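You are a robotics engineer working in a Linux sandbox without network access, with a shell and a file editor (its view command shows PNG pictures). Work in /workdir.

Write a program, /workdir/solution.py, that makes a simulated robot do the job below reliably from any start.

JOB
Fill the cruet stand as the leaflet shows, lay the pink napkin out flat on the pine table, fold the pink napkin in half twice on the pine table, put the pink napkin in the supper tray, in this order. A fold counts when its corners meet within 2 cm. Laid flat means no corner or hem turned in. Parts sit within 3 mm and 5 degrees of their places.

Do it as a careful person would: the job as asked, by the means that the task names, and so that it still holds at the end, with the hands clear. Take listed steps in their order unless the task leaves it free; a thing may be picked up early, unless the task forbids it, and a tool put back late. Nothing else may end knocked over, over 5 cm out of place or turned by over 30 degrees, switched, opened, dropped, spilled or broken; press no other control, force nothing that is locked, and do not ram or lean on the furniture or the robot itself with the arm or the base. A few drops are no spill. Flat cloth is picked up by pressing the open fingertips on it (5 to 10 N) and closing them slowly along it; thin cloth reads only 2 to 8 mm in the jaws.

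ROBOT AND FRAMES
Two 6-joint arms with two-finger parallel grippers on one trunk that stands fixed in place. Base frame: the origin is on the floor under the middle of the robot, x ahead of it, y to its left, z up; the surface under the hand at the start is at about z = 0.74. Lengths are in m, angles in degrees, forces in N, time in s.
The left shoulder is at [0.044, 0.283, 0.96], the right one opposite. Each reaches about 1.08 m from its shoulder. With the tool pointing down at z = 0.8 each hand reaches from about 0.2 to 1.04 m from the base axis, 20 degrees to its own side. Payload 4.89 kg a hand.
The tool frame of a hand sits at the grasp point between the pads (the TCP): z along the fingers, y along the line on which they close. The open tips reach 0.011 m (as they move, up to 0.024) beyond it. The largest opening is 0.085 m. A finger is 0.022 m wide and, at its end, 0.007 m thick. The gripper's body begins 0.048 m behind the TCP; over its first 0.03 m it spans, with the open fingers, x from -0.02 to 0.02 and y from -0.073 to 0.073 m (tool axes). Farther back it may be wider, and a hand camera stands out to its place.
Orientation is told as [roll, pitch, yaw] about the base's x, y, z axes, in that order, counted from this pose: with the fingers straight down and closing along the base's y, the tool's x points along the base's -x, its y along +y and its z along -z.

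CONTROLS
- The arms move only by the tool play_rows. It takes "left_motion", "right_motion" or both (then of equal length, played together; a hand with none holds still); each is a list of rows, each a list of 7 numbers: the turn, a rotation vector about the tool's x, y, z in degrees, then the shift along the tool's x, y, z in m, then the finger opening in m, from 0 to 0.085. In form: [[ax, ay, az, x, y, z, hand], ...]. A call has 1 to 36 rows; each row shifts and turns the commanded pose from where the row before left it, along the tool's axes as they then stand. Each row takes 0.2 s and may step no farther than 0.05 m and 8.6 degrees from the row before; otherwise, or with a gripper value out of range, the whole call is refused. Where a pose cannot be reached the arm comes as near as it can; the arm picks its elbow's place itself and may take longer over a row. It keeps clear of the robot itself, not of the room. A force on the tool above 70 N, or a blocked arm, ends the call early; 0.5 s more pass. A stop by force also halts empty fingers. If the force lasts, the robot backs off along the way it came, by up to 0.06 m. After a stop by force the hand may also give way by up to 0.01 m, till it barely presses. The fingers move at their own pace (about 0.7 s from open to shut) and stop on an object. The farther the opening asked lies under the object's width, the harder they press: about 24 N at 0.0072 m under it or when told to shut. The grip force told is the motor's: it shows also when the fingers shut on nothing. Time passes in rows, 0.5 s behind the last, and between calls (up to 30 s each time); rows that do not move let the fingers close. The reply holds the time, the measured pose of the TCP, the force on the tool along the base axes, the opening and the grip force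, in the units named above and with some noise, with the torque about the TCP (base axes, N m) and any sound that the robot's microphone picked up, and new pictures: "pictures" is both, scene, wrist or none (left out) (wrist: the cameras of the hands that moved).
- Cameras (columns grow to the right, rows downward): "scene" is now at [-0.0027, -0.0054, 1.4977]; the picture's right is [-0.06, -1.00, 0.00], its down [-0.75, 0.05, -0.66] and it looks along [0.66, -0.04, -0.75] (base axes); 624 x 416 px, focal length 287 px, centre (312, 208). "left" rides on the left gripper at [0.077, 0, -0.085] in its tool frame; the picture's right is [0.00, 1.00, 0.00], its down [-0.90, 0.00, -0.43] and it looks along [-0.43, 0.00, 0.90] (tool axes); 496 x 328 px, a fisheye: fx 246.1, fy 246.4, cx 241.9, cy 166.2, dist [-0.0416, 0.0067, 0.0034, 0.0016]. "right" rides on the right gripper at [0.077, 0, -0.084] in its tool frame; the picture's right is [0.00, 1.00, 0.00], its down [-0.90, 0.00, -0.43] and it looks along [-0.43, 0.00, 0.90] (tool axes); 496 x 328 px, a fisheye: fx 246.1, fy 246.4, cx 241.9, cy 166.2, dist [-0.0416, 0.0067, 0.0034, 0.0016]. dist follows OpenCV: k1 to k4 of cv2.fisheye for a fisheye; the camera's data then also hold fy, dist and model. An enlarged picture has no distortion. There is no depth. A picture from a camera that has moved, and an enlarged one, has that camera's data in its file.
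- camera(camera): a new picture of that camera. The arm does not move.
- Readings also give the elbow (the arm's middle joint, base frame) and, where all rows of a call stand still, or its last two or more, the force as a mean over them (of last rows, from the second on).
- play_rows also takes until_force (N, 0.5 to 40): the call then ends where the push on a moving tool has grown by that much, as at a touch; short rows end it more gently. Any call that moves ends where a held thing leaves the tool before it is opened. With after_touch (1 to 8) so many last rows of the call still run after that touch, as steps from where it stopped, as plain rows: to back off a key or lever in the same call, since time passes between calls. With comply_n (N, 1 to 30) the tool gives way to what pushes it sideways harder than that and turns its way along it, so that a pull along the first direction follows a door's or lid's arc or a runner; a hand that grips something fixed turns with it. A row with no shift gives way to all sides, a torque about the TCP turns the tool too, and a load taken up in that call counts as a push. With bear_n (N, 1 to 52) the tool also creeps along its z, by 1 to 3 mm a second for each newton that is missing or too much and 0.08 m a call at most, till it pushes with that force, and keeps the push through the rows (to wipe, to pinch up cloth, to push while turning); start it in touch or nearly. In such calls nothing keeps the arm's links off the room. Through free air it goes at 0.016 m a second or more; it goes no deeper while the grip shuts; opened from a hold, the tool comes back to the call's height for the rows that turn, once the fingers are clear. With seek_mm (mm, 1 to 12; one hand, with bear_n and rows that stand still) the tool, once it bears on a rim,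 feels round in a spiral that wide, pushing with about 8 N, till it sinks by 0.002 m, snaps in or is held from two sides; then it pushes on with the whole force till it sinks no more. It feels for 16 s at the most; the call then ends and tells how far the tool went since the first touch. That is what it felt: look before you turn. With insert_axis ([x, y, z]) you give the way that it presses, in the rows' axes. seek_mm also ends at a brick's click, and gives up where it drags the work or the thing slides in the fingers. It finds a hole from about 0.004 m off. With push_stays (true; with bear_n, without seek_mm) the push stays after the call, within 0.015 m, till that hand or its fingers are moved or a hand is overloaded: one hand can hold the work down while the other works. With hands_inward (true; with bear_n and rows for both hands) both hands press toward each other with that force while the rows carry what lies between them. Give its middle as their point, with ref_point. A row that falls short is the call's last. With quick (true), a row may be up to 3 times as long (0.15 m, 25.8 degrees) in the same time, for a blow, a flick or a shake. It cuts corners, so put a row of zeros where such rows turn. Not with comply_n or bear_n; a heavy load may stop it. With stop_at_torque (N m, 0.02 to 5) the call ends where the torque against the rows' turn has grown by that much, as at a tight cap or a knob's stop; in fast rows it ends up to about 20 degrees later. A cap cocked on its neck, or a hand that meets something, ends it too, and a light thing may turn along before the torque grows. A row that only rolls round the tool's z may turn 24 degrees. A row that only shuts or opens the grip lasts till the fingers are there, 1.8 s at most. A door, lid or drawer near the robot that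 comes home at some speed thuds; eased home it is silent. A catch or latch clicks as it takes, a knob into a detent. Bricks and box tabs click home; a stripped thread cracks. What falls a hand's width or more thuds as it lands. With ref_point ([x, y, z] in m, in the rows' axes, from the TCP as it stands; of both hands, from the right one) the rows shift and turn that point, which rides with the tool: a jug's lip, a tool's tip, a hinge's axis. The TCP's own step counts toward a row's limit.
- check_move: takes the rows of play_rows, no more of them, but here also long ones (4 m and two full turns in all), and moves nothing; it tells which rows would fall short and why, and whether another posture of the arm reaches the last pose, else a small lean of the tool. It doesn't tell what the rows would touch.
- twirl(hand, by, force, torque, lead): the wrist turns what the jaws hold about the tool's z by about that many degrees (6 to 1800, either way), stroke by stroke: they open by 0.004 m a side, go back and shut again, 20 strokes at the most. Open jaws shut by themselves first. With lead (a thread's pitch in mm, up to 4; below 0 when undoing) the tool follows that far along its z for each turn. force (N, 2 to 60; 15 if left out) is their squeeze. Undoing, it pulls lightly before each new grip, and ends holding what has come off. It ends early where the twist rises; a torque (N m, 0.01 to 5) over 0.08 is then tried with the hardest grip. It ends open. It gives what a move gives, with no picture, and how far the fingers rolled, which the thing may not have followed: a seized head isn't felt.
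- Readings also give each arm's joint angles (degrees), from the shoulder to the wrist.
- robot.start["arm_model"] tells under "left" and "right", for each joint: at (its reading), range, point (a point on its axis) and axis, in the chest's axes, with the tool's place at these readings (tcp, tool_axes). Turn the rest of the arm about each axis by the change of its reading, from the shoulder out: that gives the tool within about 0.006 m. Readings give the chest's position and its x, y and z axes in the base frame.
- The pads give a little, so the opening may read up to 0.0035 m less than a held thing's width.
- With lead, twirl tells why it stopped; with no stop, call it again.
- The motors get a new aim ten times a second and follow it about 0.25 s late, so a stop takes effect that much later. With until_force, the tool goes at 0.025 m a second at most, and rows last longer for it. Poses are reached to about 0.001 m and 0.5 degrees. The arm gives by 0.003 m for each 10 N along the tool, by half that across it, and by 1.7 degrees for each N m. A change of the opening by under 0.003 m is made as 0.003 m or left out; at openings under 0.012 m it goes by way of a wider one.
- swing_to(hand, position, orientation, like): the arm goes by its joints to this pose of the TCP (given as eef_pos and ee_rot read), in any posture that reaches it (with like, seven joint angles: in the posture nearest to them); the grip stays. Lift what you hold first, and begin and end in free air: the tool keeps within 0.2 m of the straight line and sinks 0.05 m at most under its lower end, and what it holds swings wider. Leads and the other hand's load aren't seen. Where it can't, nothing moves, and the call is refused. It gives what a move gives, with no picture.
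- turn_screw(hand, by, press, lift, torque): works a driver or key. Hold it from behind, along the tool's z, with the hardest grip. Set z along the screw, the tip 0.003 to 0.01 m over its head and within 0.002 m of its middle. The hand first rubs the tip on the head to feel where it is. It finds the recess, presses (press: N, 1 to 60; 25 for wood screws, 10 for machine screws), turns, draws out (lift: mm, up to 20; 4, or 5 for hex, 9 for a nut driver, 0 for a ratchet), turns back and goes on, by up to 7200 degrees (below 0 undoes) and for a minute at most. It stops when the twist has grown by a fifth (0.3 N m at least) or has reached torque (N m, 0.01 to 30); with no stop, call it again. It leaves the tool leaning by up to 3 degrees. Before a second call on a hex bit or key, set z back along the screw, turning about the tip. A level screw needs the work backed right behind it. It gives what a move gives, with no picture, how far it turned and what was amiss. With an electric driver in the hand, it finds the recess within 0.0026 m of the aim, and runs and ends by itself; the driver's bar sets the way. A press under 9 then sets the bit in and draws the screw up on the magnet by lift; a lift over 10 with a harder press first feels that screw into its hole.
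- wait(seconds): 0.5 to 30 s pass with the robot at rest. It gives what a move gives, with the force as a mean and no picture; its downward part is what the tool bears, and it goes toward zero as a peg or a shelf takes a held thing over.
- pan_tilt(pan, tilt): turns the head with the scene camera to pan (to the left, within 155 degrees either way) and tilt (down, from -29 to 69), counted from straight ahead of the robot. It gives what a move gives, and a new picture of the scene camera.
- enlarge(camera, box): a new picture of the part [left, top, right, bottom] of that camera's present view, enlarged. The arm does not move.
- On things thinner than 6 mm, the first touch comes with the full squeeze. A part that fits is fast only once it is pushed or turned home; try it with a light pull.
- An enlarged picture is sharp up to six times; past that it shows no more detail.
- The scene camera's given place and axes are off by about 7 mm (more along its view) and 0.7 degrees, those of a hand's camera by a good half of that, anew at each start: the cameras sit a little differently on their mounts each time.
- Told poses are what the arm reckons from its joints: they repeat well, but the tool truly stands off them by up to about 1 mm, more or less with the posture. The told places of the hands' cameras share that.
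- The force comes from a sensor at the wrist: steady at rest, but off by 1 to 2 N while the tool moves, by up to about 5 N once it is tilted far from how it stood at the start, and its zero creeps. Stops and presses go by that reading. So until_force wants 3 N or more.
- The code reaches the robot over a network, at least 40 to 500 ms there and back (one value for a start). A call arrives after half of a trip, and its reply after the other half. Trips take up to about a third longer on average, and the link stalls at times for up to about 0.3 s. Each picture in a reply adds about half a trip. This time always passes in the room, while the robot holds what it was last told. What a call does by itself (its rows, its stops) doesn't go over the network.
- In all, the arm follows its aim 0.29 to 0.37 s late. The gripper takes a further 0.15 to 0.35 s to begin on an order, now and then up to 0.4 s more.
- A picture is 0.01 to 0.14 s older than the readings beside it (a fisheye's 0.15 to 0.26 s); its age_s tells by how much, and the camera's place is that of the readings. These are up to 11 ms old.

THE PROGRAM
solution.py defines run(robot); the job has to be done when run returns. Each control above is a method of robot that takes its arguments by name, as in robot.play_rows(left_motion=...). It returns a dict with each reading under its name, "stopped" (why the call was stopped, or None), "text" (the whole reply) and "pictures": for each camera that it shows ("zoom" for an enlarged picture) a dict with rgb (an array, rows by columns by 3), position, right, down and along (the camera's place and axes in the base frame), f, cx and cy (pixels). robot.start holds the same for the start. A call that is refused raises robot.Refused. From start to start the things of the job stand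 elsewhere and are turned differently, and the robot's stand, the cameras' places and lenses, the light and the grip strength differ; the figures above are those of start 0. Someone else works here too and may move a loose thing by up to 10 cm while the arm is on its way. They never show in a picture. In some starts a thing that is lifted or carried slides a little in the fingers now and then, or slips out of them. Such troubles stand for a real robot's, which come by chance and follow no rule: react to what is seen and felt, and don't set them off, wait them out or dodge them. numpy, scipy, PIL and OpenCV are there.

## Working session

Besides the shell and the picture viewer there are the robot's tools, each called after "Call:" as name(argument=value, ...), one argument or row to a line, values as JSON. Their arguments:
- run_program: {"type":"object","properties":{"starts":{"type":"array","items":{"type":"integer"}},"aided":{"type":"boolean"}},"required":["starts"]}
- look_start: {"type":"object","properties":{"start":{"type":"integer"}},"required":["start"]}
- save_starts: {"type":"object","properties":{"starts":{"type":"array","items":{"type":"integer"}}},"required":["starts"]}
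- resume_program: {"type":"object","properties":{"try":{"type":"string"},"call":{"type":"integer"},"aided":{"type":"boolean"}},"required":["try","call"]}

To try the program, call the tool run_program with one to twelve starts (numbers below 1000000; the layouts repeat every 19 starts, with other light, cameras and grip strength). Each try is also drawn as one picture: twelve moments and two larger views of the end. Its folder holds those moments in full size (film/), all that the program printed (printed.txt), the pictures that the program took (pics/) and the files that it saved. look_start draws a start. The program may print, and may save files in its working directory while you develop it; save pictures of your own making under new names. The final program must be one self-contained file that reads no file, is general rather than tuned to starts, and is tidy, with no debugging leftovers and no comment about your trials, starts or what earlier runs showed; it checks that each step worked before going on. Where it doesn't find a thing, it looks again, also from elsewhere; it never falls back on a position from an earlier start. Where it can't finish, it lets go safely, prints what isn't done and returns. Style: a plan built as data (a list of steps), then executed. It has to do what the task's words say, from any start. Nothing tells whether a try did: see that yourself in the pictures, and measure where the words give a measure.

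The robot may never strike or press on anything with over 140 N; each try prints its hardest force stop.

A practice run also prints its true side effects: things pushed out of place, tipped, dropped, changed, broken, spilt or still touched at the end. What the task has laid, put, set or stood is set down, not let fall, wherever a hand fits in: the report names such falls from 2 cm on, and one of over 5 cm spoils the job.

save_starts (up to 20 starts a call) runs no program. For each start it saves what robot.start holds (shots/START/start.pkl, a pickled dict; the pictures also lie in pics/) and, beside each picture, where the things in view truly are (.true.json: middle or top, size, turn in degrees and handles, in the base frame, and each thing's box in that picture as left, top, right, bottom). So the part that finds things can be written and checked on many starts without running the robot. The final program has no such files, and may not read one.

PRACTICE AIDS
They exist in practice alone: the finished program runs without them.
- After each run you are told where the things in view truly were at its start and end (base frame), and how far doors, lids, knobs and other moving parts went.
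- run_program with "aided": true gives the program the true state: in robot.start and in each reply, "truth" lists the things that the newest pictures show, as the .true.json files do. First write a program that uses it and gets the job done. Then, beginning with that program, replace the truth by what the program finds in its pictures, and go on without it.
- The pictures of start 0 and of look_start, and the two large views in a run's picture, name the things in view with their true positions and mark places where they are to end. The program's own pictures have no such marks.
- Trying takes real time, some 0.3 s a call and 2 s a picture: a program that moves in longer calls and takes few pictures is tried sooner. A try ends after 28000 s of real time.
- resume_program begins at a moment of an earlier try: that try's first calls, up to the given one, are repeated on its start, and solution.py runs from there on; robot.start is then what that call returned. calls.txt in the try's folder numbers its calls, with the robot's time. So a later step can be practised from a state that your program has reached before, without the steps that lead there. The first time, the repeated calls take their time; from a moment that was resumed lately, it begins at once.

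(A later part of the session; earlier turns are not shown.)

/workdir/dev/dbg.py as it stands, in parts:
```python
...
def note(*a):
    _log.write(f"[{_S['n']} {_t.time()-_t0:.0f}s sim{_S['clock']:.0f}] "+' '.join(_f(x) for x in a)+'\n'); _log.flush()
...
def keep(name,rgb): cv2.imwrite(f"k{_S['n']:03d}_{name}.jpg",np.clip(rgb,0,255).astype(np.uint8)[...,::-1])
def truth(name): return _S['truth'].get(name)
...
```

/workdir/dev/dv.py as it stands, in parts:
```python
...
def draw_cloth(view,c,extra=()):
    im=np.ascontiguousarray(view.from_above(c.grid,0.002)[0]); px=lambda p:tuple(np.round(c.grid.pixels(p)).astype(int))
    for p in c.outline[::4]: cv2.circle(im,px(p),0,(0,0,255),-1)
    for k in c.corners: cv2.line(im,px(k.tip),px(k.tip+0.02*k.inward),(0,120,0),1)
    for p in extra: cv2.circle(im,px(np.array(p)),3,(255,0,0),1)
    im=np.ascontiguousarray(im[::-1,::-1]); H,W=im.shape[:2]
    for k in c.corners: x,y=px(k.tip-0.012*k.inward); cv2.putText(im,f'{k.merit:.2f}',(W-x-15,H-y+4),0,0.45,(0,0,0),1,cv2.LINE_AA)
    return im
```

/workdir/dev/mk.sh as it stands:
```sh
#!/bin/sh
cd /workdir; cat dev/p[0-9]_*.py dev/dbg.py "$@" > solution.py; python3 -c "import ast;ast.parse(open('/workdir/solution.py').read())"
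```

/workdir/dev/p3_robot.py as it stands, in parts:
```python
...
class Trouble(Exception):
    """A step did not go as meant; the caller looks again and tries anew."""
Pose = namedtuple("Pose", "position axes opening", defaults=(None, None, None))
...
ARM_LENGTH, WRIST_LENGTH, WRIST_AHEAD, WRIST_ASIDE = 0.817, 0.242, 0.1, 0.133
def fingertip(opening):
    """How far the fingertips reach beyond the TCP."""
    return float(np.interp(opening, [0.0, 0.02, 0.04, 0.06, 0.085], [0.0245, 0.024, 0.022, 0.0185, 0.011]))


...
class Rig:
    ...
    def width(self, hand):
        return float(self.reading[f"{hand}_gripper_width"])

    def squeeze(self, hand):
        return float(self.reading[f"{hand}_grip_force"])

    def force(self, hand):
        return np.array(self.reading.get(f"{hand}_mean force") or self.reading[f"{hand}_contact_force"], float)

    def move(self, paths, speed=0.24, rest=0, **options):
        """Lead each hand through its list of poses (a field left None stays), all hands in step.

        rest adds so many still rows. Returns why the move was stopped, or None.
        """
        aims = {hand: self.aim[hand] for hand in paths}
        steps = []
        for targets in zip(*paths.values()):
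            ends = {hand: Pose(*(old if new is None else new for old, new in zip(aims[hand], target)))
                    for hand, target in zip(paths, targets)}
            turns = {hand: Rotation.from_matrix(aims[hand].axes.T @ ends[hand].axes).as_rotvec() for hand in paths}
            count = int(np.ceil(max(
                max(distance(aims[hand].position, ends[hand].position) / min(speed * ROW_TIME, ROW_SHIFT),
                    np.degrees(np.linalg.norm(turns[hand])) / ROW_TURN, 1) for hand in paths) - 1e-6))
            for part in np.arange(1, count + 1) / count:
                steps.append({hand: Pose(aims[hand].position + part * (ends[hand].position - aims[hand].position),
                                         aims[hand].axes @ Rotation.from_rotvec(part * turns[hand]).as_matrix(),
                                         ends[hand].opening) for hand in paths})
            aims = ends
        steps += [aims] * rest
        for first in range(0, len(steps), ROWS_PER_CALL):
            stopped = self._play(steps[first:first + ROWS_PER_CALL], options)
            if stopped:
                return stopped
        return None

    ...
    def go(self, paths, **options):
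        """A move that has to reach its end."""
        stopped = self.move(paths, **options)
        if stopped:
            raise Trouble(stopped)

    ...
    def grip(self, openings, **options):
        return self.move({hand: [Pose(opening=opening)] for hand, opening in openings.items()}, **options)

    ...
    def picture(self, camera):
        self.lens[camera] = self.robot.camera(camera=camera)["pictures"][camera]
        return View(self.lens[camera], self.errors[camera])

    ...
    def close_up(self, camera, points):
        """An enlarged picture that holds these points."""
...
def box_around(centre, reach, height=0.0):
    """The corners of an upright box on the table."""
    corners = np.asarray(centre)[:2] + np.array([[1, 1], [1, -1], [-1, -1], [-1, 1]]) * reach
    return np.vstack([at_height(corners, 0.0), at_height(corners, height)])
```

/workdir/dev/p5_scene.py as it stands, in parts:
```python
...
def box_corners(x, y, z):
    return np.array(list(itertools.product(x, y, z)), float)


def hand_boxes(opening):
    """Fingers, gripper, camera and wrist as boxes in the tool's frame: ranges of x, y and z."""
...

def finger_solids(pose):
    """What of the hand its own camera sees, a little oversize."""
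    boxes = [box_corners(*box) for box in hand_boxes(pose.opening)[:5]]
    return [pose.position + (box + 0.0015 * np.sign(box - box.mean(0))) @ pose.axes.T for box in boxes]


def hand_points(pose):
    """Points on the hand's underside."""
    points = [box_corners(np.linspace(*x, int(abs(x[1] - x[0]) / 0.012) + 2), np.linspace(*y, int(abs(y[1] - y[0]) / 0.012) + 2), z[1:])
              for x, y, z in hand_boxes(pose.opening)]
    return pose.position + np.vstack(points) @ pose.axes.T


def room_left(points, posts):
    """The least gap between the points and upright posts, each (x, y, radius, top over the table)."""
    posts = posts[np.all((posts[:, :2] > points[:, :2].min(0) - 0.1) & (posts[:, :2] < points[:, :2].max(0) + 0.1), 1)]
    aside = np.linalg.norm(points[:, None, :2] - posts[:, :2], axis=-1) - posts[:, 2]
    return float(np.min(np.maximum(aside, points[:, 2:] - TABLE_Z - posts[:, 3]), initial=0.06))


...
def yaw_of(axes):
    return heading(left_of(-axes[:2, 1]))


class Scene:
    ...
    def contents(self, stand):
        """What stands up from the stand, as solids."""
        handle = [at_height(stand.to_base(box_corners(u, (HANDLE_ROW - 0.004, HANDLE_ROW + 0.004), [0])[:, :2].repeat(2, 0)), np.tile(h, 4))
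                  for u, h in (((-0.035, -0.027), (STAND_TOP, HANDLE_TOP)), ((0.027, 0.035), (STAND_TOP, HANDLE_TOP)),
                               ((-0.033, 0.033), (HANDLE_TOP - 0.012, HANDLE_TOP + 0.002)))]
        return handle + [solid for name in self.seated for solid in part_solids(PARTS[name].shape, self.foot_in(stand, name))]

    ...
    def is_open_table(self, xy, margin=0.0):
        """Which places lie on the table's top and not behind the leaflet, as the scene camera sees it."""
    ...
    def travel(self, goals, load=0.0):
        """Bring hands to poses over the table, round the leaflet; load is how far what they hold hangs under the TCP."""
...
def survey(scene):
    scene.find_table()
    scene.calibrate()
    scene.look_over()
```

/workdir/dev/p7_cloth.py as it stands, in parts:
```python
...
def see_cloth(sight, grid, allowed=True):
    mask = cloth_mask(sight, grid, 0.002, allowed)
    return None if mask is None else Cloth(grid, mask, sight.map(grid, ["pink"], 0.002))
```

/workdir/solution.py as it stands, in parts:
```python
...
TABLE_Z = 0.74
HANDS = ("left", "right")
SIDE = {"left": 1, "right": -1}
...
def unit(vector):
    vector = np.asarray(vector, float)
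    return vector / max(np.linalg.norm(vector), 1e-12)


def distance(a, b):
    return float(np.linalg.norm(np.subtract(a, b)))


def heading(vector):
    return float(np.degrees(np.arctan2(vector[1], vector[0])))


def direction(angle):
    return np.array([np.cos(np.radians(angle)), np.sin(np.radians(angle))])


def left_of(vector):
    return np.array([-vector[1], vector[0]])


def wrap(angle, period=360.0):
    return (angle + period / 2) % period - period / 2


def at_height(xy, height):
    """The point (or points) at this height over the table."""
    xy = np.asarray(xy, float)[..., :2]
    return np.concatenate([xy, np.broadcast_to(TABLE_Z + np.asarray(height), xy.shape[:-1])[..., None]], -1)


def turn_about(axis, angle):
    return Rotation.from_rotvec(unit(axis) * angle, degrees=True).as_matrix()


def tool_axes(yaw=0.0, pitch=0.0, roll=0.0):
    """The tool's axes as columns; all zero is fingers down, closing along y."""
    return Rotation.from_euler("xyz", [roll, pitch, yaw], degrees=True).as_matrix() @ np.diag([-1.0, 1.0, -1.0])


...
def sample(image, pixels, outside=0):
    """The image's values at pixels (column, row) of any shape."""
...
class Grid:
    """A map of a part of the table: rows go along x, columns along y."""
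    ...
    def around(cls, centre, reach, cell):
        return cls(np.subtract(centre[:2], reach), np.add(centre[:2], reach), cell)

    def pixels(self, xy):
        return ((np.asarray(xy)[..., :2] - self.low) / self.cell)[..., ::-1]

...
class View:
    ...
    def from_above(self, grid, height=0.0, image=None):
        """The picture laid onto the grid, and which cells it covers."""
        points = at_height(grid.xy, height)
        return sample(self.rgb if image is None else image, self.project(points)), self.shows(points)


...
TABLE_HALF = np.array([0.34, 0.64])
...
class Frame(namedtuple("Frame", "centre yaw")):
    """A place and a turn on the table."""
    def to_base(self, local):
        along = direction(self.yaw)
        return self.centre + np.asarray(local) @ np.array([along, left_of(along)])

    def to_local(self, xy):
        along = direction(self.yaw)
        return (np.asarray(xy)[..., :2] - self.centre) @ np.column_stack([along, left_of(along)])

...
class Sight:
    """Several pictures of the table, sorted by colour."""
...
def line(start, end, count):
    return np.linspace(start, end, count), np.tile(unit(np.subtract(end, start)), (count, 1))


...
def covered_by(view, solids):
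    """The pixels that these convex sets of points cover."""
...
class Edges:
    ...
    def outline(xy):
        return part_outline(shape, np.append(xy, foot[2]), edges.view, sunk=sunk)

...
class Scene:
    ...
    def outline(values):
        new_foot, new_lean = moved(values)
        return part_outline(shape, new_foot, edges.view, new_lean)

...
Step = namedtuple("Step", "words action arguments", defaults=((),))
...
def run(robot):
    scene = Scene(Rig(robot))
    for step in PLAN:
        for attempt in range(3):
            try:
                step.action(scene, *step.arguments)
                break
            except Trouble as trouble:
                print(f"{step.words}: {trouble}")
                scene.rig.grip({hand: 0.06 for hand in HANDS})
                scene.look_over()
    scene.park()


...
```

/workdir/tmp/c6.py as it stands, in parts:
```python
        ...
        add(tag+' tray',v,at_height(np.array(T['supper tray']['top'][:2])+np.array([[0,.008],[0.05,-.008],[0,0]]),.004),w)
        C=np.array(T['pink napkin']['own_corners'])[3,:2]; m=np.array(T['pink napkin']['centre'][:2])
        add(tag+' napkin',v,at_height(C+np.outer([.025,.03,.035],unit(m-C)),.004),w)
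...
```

View /workdir/tmp/a.png

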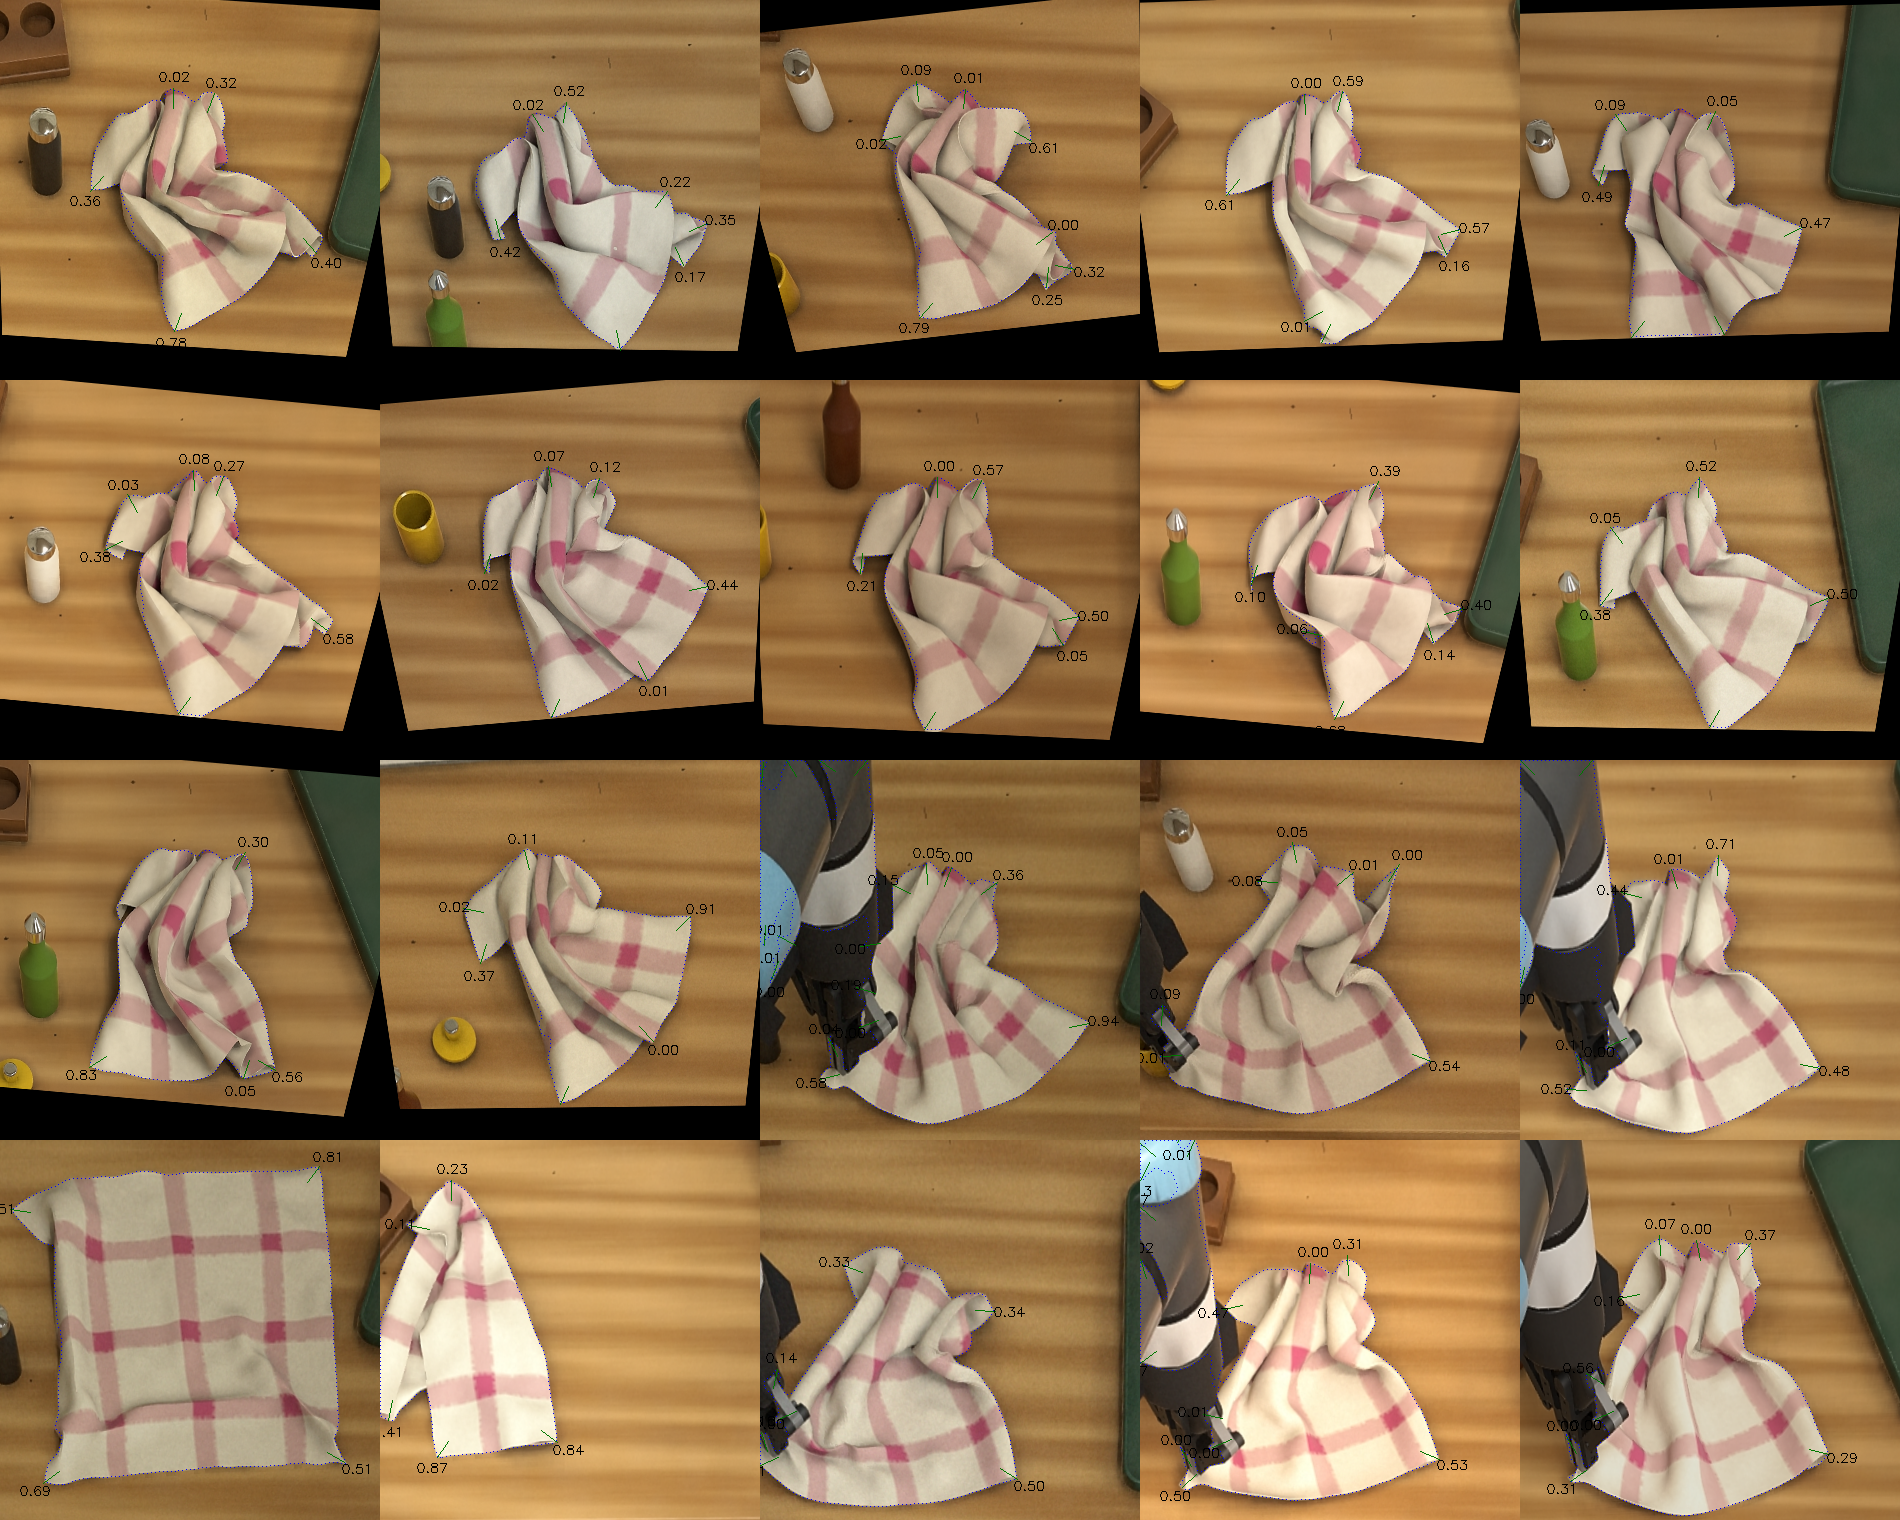

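```bash
cd /workdir; python3 - <<'E'
s=open('dev/p3_robot.py').read()
s=s.replace('''    def move(self, paths''','''    def arm_solids(self, hand):
        """The arm's links as convex sets of points."""
        model = self.robot.start["arm_model"][hand]
        turn, shift, joints = np.eye(3), np.array(self.reading["chest position"], float), []
        for point, axis, at, now in zip(model["point"], model["axis"], model["at"], self.reading[f"{hand}_joint angles"]):
            joints.append(shift + turn @ point)
            swing = turn_about(axis, now - at)
            shift, turn = joints[-1] - turn @ swing @ point, turn @ swing
        pose = self.pose(hand)
        chain = [joints[3], joints[4], joints[5], pose.position - WRIST_LENGTH * pose.axes[:, 2], pose.position - 0.15 * pose.axes[:, 2]]
        ball = np.array([unit(way) for way in itertools.product((-1, 0, 1), repeat=3) if any(way)]) * 0.07
        return [np.vstack([a + ball, b + ball]) for a, b in zip(chain, chain[1:])]

    def move(self, paths''')
open('dev/p3_robot.py','w').write(s)
s=open('dev/p5_scene.py').read()
s=s.replace('''def finger_solids(pose):
    """What of the hand its own camera sees, a little oversize."""
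    boxes = [box_corners(*box) for box in hand_boxes(pose.opening)[:5]]
    return [pose.position + (box + 0.0015 * np.sign(box - box.mean(0))) @ pose.axes.T for box in boxes]
''','''def hand_solids(pose, oversize):
    boxes = [box_corners(*box) for box in hand_boxes(pose.opening)]
    return [pose.position + (box + oversize * np.sign(box - box.mean(0))) @ pose.axes.T for box in boxes]


def finger_solids(pose):
    """What of the hand its own camera sees."""
    return hand_solids(pose, 0.0015)[:5]
''')
open('dev/p5_scene.py','w').write(s)
E
cat > dev/p8_napkin.py <<'E'


# ---------------------------------------------------------------- handling the napkin

PINCH_FORCE, EMPTY_JAWS = 7, 0.0008
PINCH = dict(across=True, opening=0.024, inset=0.013)
HANG_HEIGHT = 0.325

# A hand that holds cloth: the tool's axes at the pinch, and which way the cloth's rim faced there.
Pinch = namedtuple("Pinch", "axes outward")


def look_at_napkin(scene, around, reach=0.24):
    """The napkin as the scene camera sees it past the arms."""
    rig = scene.rig
    view = rig.close_up("scene", box_around(around, reach))
    sight = Sight([view])
    grid = Grid.around(around, reach + 0.04, CLOTH_CELL)
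    solids = [solid for hand in HANDS for solid in rig.arm_solids(hand) + hand_solids(rig.pose(hand), 0.004)]
    solids += scene.contents(scene.stand) if scene.stand else []
    hidden, _ = view.from_above(grid, 0.002, covered_by(view, solids))
    cloth = see_cloth(sight, grid, scene.is_open_table(grid.xy) & (hidden < 0.5))
    if cloth is None:
        raise Trouble("the napkin is not where it was")
    show_cloth(view, cloth)
    return cloth


def tips_at(xy, height, axes, opening=0.0):
    """The pose with the fingertips at this height over the table."""
    return Pose(at_height(xy, height) - axes[:, 2] * fingertip(opening), axes, opening)


def pinch_pose(scene, hand, xy, closing, opening, turn=0.0):
    """The pose just over a pinch, the way round that leaves the most room; turn is how the hand will turn afterwards."""
    posts = scene.posts(cloth=False)

    def merit(pose):
        yaws = np.array([0.0, turn]) + yaw_of(pose.axes)
        camera_out = SIDE[hand] * pose.axes[1, 0]
        return (min(room_left(hand_points(pose), posts), 0.015) + 0.002 * camera_out
                - 0.001 * max(np.abs(yaws + 10).max() - 135, 0))

    return max((tips_at(xy, 0.008, tool_axes(yaw), opening) for yaw in wrap(heading(closing) + np.array([90, -90]))), key=merit)


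def pinch(scene, poses):
    """Press the open fingertips on the cloth and close them along it."""
    rig = scene.rig
    scene.travel({hand: pose._replace(position=pose.position + [0, 0, 0.11]) for hand, pose in poses.items()})
    rig.go({hand: [pose] for hand, pose in poses.items()}, speed=0.12)
    rig.move({hand: [Pose()] * 4 + [Pose(opening=pose.opening * part) for part in (0.66, 0.33, 0.0)] for hand, pose in poses.items()},
             rest=2, bear_n=PINCH_FORCE)
    note("pinch", [(hand, rig.width(hand), rig.squeeze(hand), rig.pose(hand).position) for hand in poses])
    rig.go({hand: [Pose(rig.aim[hand].position + [0, 0, 0.012])] for hand in poses}, speed=0.06)
    check_held(rig, poses)


def check_held(rig, hands):
    note("  held", [(hand, rig.width(hand), rig.squeeze(hand), rig.force(hand)) for hand in hands])
    for hand in hands:
        if rig.width(hand) < EMPTY_JAWS:
            raise Trouble(f"the {hand} hand does not hold the napkin")


def pinch_corners(scene, corners, outwards):
    """Pinch a corner with each hand named; outwards is the way each corner is to point later on."""
    poses = {}
    for hand, corner in corners.items():
        closing = left_of(corner.inward) if PINCH["across"] else corner.inward
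        turn = wrap(heading(outwards[hand]) - heading(-corner.inward))
        poses[hand] = pinch_pose(scene, hand, corner.tip + PINCH["inset"] * corner.inward, closing, PINCH["opening"], turn)
    pinch(scene, poses)
    return {hand: Pinch(poses[hand].axes, -corner.inward) for hand, corner in corners.items()}


def turned(held, outward):
    return turn_about([0, 0, 1], wrap(heading(outward) - heading(held.outward))) @ held.axes


def let_go(scene, hands, opening=0.03):
    rig = scene.rig
    rig.grip({hand: opening for hand in hands})
    rig.go({hand: [Pose(rig.aim[hand].position + [0, 0, 0.04])] for hand in hands}, speed=0.08)


def tips_of(rig, hand):
    aim = rig.aim[hand]
    return aim.position + aim.axes[:, 2] * fingertip(0.0)


def choose_bed(scene):
    """Where the napkin can lie flat with the most free table round it, and how much that is."""
    grid = scene.grid
    free = np.all(np.abs(scene.table.to_local(grid.xy)) < TABLE_HALF - 0.008, -1)
    for x, y, radius, top in scene.posts(cloth=False):
        free &= np.linalg.norm(grid.xy - [x, y], axis=-1) > radius + (0.02 if top > 0.06 else 0.0)
    room = (ndimage.distance_transform_edt(free) - ndimage.distance_transform_edt(~free)).astype(np.float32) * grid.cell
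    square = Grid.around((0, 0), NAPKIN / 2 + 0.001, NAPKIN / 8).xy.reshape(-1, 2)
    centres = grid.xy[::2, ::2].reshape(-1, 2)
    centres = centres[(np.abs(centres[:, 1]) < 0.2) & (centres[:, 0] < 0.76)]
    options = []
    for yaw in range(-20, 21, 5):
        margin = sample(room, grid.pixels(centres[:, None] + Frame(np.zeros(2), yaw).to_base(square)), -1).min(1)
        merit = np.minimum(margin, 0.05) - 0.0003 * abs(yaw) - 0.04 * np.abs(centres[:, 1]) - 0.03 * centres[:, 0]
        options.append((merit.max(), margin[merit.argmax()], Frame(centres[merit.argmax()], yaw)))
    _, margin, bed = max(options, key=lambda option: option[0])
    return bed, float(margin)


def diagonal(bed, way, hand):
    return unit(bed.to_base([way, SIDE[hand]]) - bed.centre)


def pair_at(bed, axes, span, along, height, lean=0.0):
    """Both hands side by side over the bed; lean points their fingers along its first axis."""
    tilt = turn_about([*left_of(direction(bed.yaw)), 0], -lean)
    return {hand: tips_at(bed.to_base([along, SIDE[hand] * span / 2]), height, tilt @ axes[hand]) for hand in HANDS}


def in_step(stations):
    return {hand: [station[hand] for station in stations] for hand in stations[0]}


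def hang_and_lay(scene, held, bed, way):
    """Lift the napkin by two corners till it hangs, draw the hem taut, and lay it down towards this end of the bed."""
    rig = scene.rig
    axes = {hand: turned(held[hand], diagonal(bed, way, hand)) for hand in HANDS}
    tips = {hand: tips_of(rig, hand) for hand in HANDS}
    span = min(distance(*tips.values()), 0.24)
    start, end = -way * (NAPKIN / 2 + 0.035), way * (NAPKIN / 2 - 0.012)
    middle = float(np.clip(bed.to_local(np.mean(list(tips.values()), 0))[0], -0.05, 0.05))
    lean = 20 if way < 0 else 0
    rig.go(in_step([pair_at(bed, axes, span, middle, 0.2)]), speed=0.15)
    rig.go(in_step([pair_at(bed, axes, span, middle, HANG_HEIGHT)]), speed=0.15)
    check_held(rig, HANDS)
    stopped = rig.move(in_step([pair_at(bed, axes, 0.29, middle, HANG_HEIGHT)]), speed=0.008, until_force=3)
    span = distance(*(tips_of(rig, hand) for hand in HANDS))
    note("taut", span, stopped)
    check_held(rig, HANDS)
    span -= 0.005
    rig.go(in_step([pair_at(bed, axes, span, middle, HANG_HEIGHT), pair_at(bed, axes, span, start, HANG_HEIGHT, lean)]), speed=0.12, rest=4)
    check_held(rig, HANDS)
    snapshot(scene, bed.centre, 0.2)
    rig.go(in_step([pair_at(bed, axes, span, start + way * 0.005, 0.29, lean), pair_at(bed, axes, span, end - way * 0.04, 0.025),
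                    pair_at(bed, axes, span, end, 0.005)]), speed=0.12)
    check_held(rig, HANDS)
    let_go(scene, HANDS)


def clear_view(scene, bed):
    """Take the hands aside, just out of the scene camera's view of the bed."""
    rig = scene.rig
    rig.go({hand: [Pose(at_height(rig.aim[hand].position, max(rig.aim[hand].position[2] - TABLE_Z, 0.15)))] for hand in HANDS})
    scene.travel({hand: Pose(at_height([0.5, bed.centre[1] + 0.38 * SIDE[hand]], 0.25), tool_axes()) for hand in HANDS})


def corner_near(cloth, place):
    return min(cloth.corners, key=lambda corner: distance(corner.tip, place))


def spread_napkin(scene):
    rig = scene.rig
    bed, margin = choose_bed(scene)
    note("bed", bed, margin)
    scene.bed = bed
    cloth = look_at_napkin(scene, scene.cloth.mean(0), 0.18)
    first = max(cloth.corners, key=lambda corner: corner.merit + 0.3 * corner.inward[0])
    outwards = {hand: diagonal(bed, -1, hand) for hand in HANDS}
    held = pinch_corners(scene, {"left": first}, outwards)
    other = min(cloth.corners, key=lambda corner: corner.tip[1])
    goal = other.tip + 0.235 * unit(unit(first.tip - other.tip) + [0, 1.0])
    rig.go({"left": [tips_at(goal, 0.03, turned(held["left"], outwards["left"]))]}, speed=0.1)
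    cloth = look_at_napkin(scene, cloth.centre, 0.2)
    second = max(cloth.corners, key=lambda corner: corner.merit - 5 * distance(corner.tip, other.tip))
    held.update(pinch_corners(scene, {"right": second}, outwards))
    hang_and_lay(scene, held, bed, -1)
    clear_view(scene, bed)
    cloth = look_at_napkin(scene, bed.centre, 0.2)
    corners = {hand: corner_near(cloth, bed.to_base([0.17, 0.17 * SIDE[hand]])) for hand in HANDS}
    held = pinch_corners(scene, corners, {hand: diagonal(bed, 1, hand) for hand in HANDS})
    hang_and_lay(scene, held, bed, 1)
    clear_view(scene, bed)


def first_fold(scene):
    rig, bed = scene.rig, scene.bed
    cloth = look_at_napkin(scene, bed.centre, 0.2)
    far, near = ({hand: corner_near(cloth, bed.to_base([0.17 * way, 0.17 * SIDE[hand]])) for hand in HANDS} for way in (1, -1))
    held = pinch_corners(scene, far, {hand: -far[hand].inward for hand in HANDS})
    starts = {hand: tips_of(rig, hand)[:2] for hand in HANDS}
    back = unit(sum(near[hand].tip - far[hand].tip for hand in HANDS))
    ends = {hand: starts[hand] + back * ((near[hand].tip - starts[hand]) @ back - 0.7 * PINCH["inset"]) for hand in HANDS}
    stations = [{hand: tips_at(starts[hand] + part * (ends[hand] - starts[hand]), height,
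                               turn_about([*left_of(back), 0], lean) @ held[hand].axes) for hand in HANDS}
                for part, height, lean in ((0.25, 0.08, 10), (0.5, 0.125, 20), (0.75, 0.075, 30), (0.94, 0.025, 35), (1.0, 0.012, 35))]
    rig.go(in_step(stations), speed=0.1)
    check_held(rig, HANDS)
    snapshot(scene, bed.centre, 0.0, hands=True)
    let_go(scene, HANDS)
    clear_view(scene, bed)


def second_fold(scene):
    rig, bed = scene.rig, scene.bed
    cloth = look_at_napkin(scene, bed.centre, 0.2)
    local = bed.to_local(cloth.outline)
    low, high = np.percentile(local, 3, axis=0), np.percentile(local, 97, axis=0)
    middle = (low[0] + high[0]) / 2
    start, end = bed.to_base([middle, high[1] - 0.017]), bed.to_base([middle, low[1] + 0.012])
    back = unit(end - start)
    pose = pinch_pose(scene, "left", start, back, 0.024)
    pinch(scene, {"left": pose})
    rig.go({"left": [tips_at(start + part * (end - start), height, turn_about([*left_of(back), 0], lean) @ pose.axes)
                     for part, height, lean in ((0.25, 0.08, 10), (0.5, 0.125, 20), (0.75, 0.075, 30), (0.94, 0.03, 35), (1.0, 0.016, 35))]}, speed=0.1)
    check_held(rig, ["left"])
    snapshot(scene, bed.centre, 0.0)
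    let_go(scene, ["left"])
    clear_view(scene, bed)
    look_at_napkin(scene, bed.centre, 0.2)
E
cat >> dev/dbg.py <<'E'
import os as _os
START=int(_os.getcwd().split('start')[-1]) if 'start' in _os.getcwd() else -1
note('cwd',_os.getcwd())
def show_cloth(view,c):
    n=truth('pink napkin') or {}
    im=np.ascontiguousarray(view.from_above(c.grid,0.002)[0]); px=lambda p:tuple(np.round(c.grid.pixels(p)).astype(int))
    for p in c.outline[::6]: cv2.circle(im,px(p),0,(0,0,255),-1)
    for k in c.corners: cv2.line(im,px(k.tip),px(k.tip+0.012*k.inward),(0,120,0),1)
    for p in n.get('own_corners',[]): cv2.circle(im,px(np.array(p)),4,(255,0,0),1)
    im=np.ascontiguousarray(im[::-1,::-1]); H,W=im.shape[:2]
    for k in c.corners: x,y=px(k.tip-0.018*k.inward); cv2.putText(im,f'{k.merit:.2f}',(W-x-15,H-y+4),0,0.45,(0,0,0),1,cv2.LINE_AA)
    keep('cloth',im); note('CLOTH area',c.area/0.09,'open',n.get('lies_open'),'top',n.get('top_z'),n.get('own_corners'))
def snapshot(scene,xy,h,hands=False):
    scene.rig.close_up('scene',box_around(xy,0.2,h))
    if hands:
        for hand in HANDS: scene.rig.picture(hand)
E
cat > dev/x1.py <<'E'
PLAN=[PLAN[0],Step('spread',spread_napkin),Step('f1',first_fold),Step('f2',second_fold)]
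PINCH.update([dict(across=True,opening=0.024,inset=0.013),dict(across=True,opening=0.016,inset=0.010),dict(across=False,opening=0.024,inset=0.017),
 dict(across=False,opening=0.016,inset=0.013),dict(across=False,opening=0.03,inset=0.014),dict(across=True,opening=0.032,inset=0.014)][(START//19)%6])
note(PINCH)
E
dev/mk.sh dev/x1.py; sed -i 's/for attempt in range(3):/for attempt in range(1):/; s/                scene.look_over()/                return/' solution.py
```

```text
(no output)
```

Call:
run_program(
  starts=[6,25,44,63,82,101],
  aided=true,
)

```text
start 6: the program ran to its end; ended at 57 s after 33 calls; force stops 0; side effects: none; picture: runs/008_start6/film.png
truly, at the start (base frame, m): cruet stand middle [0.635, 0.605, 0.779], turned -177.0 degrees; salt pot middle [0.622, 0.341, 0.773], turned 23.0 degrees; pepper pot middle [0.533, 0.337, 0.773], turned -124.0 degrees; vinegar bottle middle [0.748, 0.352, 0.789], turned -137.0 degrees; oil bottle middle [0.49, 0.405, 0.789], turned -150.0 degrees; mustard pot middle [0.595, 0.198, 0.761], turned -23.0 degrees; mustard lid middle [0.804, 0.514, 0.753], turned 21.0 degrees; pink napkin middle [0.563, 0.046, 0.757], its own corners [[0.566, 0.133, 0.741], [0.643, 0.051, 0.741], [0.529, -0.07, 0.741], [0.421, 0.07, 0.741]], 31% lying open; pine table top [0.75, 0.08, 0.74], turned -90.0 degrees; supper tray top [0.627, -0.288, 0.744], turned -67.0 degrees; supper tray middle [0.627, -0.288, 0.749], turned -67.0 degrees
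truly, at the end (base frame, m): cruet stand middle [0.635, 0.605, 0.779], turned -177.0 degrees; salt pot middle [0.622, 0.341, 0.773], turned 23.0 degrees; pepper pot middle [0.533, 0.337, 0.773], turned -124.0 degrees; vinegar bottle middle [0.748, 0.352, 0.789], turned -137.0 degrees; oil bottle middle [0.49, 0.405, 0.789], turned -150.0 degrees; mustard pot middle [0.595, 0.198, 0.761], turned -23.0 degrees; mustard lid middle [0.804, 0.514, 0.753], turned 21.0 degrees; pink napkin middle [0.562, 0.048, 0.756], its own corners [[0.566, 0.133, 0.741], [0.643, 0.051, 0.741], [0.525, -0.071, 0.741], [0.418, 0.085, 0.743]], 32% lying open; pine table top [0.75, 0.08, 0.74], turned -90.0 degrees; supper tray top [0.627, -0.288, 0.744], turned -67.0 degrees; supper tray middle [0.627, -0.288, 0.749], turned -67.0 degrees
spread: the left hand does not hold the napkin

start 25: the program ran to its end; ended at 57 s after 33 calls; force stops 0; side effects: none; picture: runs/008_start25/film.png
truly, at the start (base frame, m): cruet stand middle [0.635, 0.605, 0.779], turned -177.0 degrees; salt pot middle [0.622, 0.341, 0.773], turned 23.0 degrees; pepper pot middle [0.533, 0.337, 0.773], turned -124.0 degrees; vinegar bottle middle [0.748, 0.352, 0.789], turned -137.0 degrees; oil bottle middle [0.49, 0.405, 0.789], turned -150.0 degrees; mustard pot middle [0.595, 0.198, 0.761], turned -23.0 degrees; mustard lid middle [0.804, 0.514, 0.753], turned 21.0 degrees; pink napkin middle [0.563, 0.046, 0.757], its own corners [[0.566, 0.133, 0.741], [0.643, 0.051, 0.741], [0.529, -0.07, 0.741], [0.421, 0.07, 0.741]], 31% lying open; pine table top [0.75, 0.08, 0.74], turned -90.0 degrees; supper tray top [0.627, -0.288, 0.744], turned -67.0 degrees; supper tray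 middle [0.627, -0.288, 0.749], turned -67.0 degrees
truly, at the end (base frame, m): cruet stand middle [0.635, 0.605, 0.779], turned -177.0 degrees; salt pot middle [0.622, 0.341, 0.773], turned 23.0 degrees; pepper pot middle [0.533, 0.337, 0.773], turned -124.0 degrees; vinegar bottle middle [0.748, 0.352, 0.789], turned -137.0 degrees; oil bottle middle [0.49, 0.405, 0.789], turned -150.0 degrees; mustard pot middle [0.595, 0.198, 0.761], turned -23.0 degrees; mustard lid middle [0.804, 0.514, 0.753], turned 21.0 degrees; pink napkin middle [0.562, 0.046, 0.756], its own corners [[0.566, 0.133, 0.741], [0.643, 0.051, 0.741], [0.529, -0.07, 0.741], [0.415, 0.073, 0.743]], 32% lying open; pine table top [0.75, 0.08, 0.74], turned -90.0 degrees; supper tray top [0.627, -0.288, 0.744], turned -67.0 degrees; supper tray middle [0.627, -0.288, 0.749], turned -67.0 degrees
spread: the left hand does not hold the napkin

start 44: the program ran to its end; ended at 72 s after 39 calls; force stops 0; side effects: none; picture: runs/008_start44/film.png
truly, at the start (base frame, m): cruet stand middle [0.635, 0.605, 0.779], turned -177.0 degrees; salt pot middle [0.622, 0.341, 0.773], turned 23.0 degrees; pepper pot middle [0.533, 0.337, 0.773], turned -124.0 degrees; vinegar bottle middle [0.748, 0.352, 0.789], turned -137.0 degrees; oil bottle middle [0.49, 0.405, 0.789], turned -150.0 degrees; mustard pot middle [0.595, 0.198, 0.761], turned -23.0 degrees; mustard lid middle [0.804, 0.514, 0.753], turned 21.0 degrees; pink napkin middle [0.563, 0.046, 0.757], its own corners [[0.566, 0.133, 0.741], [0.643, 0.051, 0.741], [0.529, -0.07, 0.741], [0.421, 0.07, 0.741]], 31% lying open; pine table top [0.75, 0.08, 0.74], turned -90.0 degrees; supper tray top [0.627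, -0.288, 0.744], turned -67.0 degrees; supper tray middle [0.627, -0.288, 0.749], turned -67.0 degrees
truly, at the end (base frame, m): cruet stand middle [0.635, 0.605, 0.779], turned -177.0 degrees; salt pot middle [0.622, 0.341, 0.773], turned 23.0 degrees; pepper pot middle [0.533, 0.337, 0.773], turned -124.0 degrees; vinegar bottle middle [0.748, 0.352, 0.789], turned -137.0 degrees; oil bottle middle [0.49, 0.405, 0.789], turned -150.0 degrees; mustard pot middle [0.595, 0.198, 0.761], turned -23.0 degrees; mustard lid middle [0.804, 0.514, 0.753], turned 21.0 degrees; pink napkin middle [0.56, 0.057, 0.755], its own corners [[0.573, 0.153, 0.741], [0.643, 0.051, 0.741], [0.492, -0.062, 0.741], [0.445, 0.158, 0.741]], 39% lying open; pine table top [0.75, 0.08, 0.74], turned -90.0 degrees; supper tray top [0.627, -0.288, 0.744], turned -67.0 degrees; supper tray middle [0.627, -0.288, 0.749], turned -67.0 degrees
spread: the right hand does not hold the napkin

start 63: the program ran to its end; ended at 70 s after 33 calls; force stops 0; side effects: supper napkin is still touched; picture: runs/008_start63/film.png
truly, at the start (base frame, m): cruet stand middle [0.635, 0.605, 0.779], turned -177.0 degrees; salt pot middle [0.622, 0.341, 0.773], turned 23.0 degrees; pepper pot middle [0.533, 0.337, 0.773], turned -124.0 degrees; vinegar bottle middle [0.748, 0.352, 0.789], turned -137.0 degrees; oil bottle middle [0.49, 0.405, 0.789], turned -150.0 degrees; mustard pot middle [0.595, 0.198, 0.761], turned -23.0 degrees; mustard lid middle [0.804, 0.514, 0.753], turned 21.0 degrees; pink napkin middle [0.563, 0.046, 0.757], its own corners [[0.566, 0.133, 0.741], [0.643, 0.051, 0.741], [0.529, -0.07, 0.741], [0.421, 0.07, 0.741]], 31% lying open;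 pine table top [0.75, 0.08, 0.74], turned -90.0 degrees; supper tray top [0.627, -0.288, 0.744], turned -67.0 degrees; supper tray middle [0.627, -0.288, 0.749], turned -67.0 degrees
truly, at the end (base frame, m): cruet stand middle [0.635, 0.605, 0.779], turned -177.0 degrees; salt pot middle [0.622, 0.341, 0.773], turned 23.0 degrees; pepper pot middle [0.533, 0.337, 0.773], turned -124.0 degrees; vinegar bottle middle [0.748, 0.352, 0.789], turned -137.0 degrees; oil bottle middle [0.49, 0.405, 0.789], turned -150.0 degrees; mustard pot middle [0.595, 0.198, 0.761], turned -23.0 degrees; mustard lid middle [0.804, 0.514, 0.753], turned 21.0 degrees; pink napkin middle [0.562, 0.046, 0.756], its own corners [[0.566, 0.133, 0.741], [0.643, 0.051, 0.741], [0.529, -0.07, 0.741], [0.42, 0.071, 0.742]], 33% lying open; pine table top [0.75, 0.08, 0.74], turned -90.0 degrees; supper tray top [0.627, -0.288, 0.744], turned -67.0 degrees; supper tray middle [0.627, -0.288, 0.749], turned -67.0 degrees
spread: the left hand does not hold the napkin

start 82: the program ran to its end; ended at 82 s after 39 calls; force stops 0; side effects: none; picture: runs/008_start82/film.png
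truly, at the start (base frame, m): cruet stand middle [0.635, 0.605, 0.779], turned -177.0 degrees; salt pot middle [0.622, 0.341, 0.773], turned 23.0 degrees; pepper pot middle [0.533, 0.337, 0.773], turned -124.0 degrees; vinegar bottle middle [0.748, 0.352, 0.789], turned -137.0 degrees; oil bottle middle [0.49, 0.405, 0.789], turned -150.0 degrees; mustard pot middle [0.595, 0.198, 0.761], turned -23.0 degrees; mustard lid middle [0.804, 0.514, 0.753], turned 21.0 degrees; pink napkin middle [0.563, 0.046, 0.757], its own corners [[0.566, 0.133, 0.741], [0.643, 0.051, 0.741], [0.529, -0.07, 0.741], [0.421, 0.07, 0.741]], 31% lying open; pine table top [0.75, 0.08, 0.74], turned -90.0 degrees; supper tray top [0.627, -0.288, 0.744], turned -67.0 degrees; supper tray middle [0.627, -0.288, 0.749], turned -67.0 degrees
truly, at the end (base frame, m): cruet stand middle [0.635, 0.605, 0.779], turned -177.0 degrees; salt pot middle [0.622, 0.341, 0.773], turned 23.0 degrees; pepper pot middle [0.533, 0.337, 0.773], turned -124.0 degrees; vinegar bottle middle [0.748, 0.352, 0.789], turned -137.0 degrees; oil bottle middle [0.49, 0.405, 0.789], turned -150.0 degrees; mustard pot middle [0.595, 0.198, 0.761], turned -23.0 degrees; mustard lid middle [0.804, 0.514, 0.753], turned 21.0 degrees; pink napkin middle [0.561, 0.056, 0.755], its own corners [[0.573, 0.153, 0.741], [0.644, 0.051, 0.741], [0.495, -0.064, 0.741], [0.447, 0.157, 0.741]], 40% lying open; pine table top [0.75, 0.08, 0.74], turned -90.0 degrees; supper tray top [0.627, -0.288, 0.744], turned -67.0 degrees; supper tray middle [0.627, -0.288, 0.749], turned -67.0 degrees
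spread: the right hand does not hold the napkin

start 101: the program ran to its end; ended at 61 s after 33 calls; force stops 0; side effects: none; picture: runs/008_start101/film.png
truly, at the start (base frame, m): cruet stand middle [0.635, 0.605, 0.779], turned -177.0 degrees; salt pot middle [0.622, 0.341, 0.773], turned 23.0 degrees; pepper pot middle [0.533, 0.337, 0.773], turned -124.0 degrees; vinegar bottle middle [0.748, 0.352, 0.789], turned -137.0 degrees; oil bottle middle [0.49, 0.405, 0.789], turned -150.0 degrees; mustard pot middle [0.595, 0.198, 0.761], turned -23.0 degrees; mustard lid middle [0.804, 0.514, 0.753], turned 21.0 degrees; pink napkin middle [0.563, 0.046, 0.757], its own corners [[0.566, 0.133, 0.741], [0.643, 0.051, 0.741], [0.529, -0.07, 0.741], [0.421, 0.07, 0.741]], 31% lying open; pine table top [0.75, 0.08, 0.74], turned -90.0 degrees; supper tray top [0.627, -0.288, 0.744], turned -67.0 degrees; supper tray middle [0.627, -0.288, 0.749], turned -67.0 degrees
truly, at the end (base frame, m): cruet stand middle [0.635, 0.605, 0.779], turned -177.0 degrees; salt pot middle [0.622, 0.341, 0.773], turned 23.0 degrees; pepper pot middle [0.533, 0.337, 0.773], turned -124.0 degrees; vinegar bottle middle [0.748, 0.352, 0.789], turned -137.0 degrees; oil bottle middle [0.49, 0.405, 0.789], turned -150.0 degrees; mustard pot middle [0.595, 0.198, 0.761], turned -23.0 degrees; mustard lid middle [0.804, 0.514, 0.753], turned 21.0 degrees; pink napkin middle [0.56, 0.046, 0.756], its own corners [[0.566, 0.133, 0.741], [0.643, 0.051, 0.741], [0.527, -0.072, 0.741], [0.413, 0.076, 0.743]], 32% lying open; pine table top [0.75, 0.08, 0.74], turned -90.0 degrees; supper tray top [0.627, -0.288, 0.744], turned -67.0 degrees; supper tray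 middle [0.627, -0.288, 0.749], turned -67.0 degrees
spread: the left hand does not hold the napkin
```

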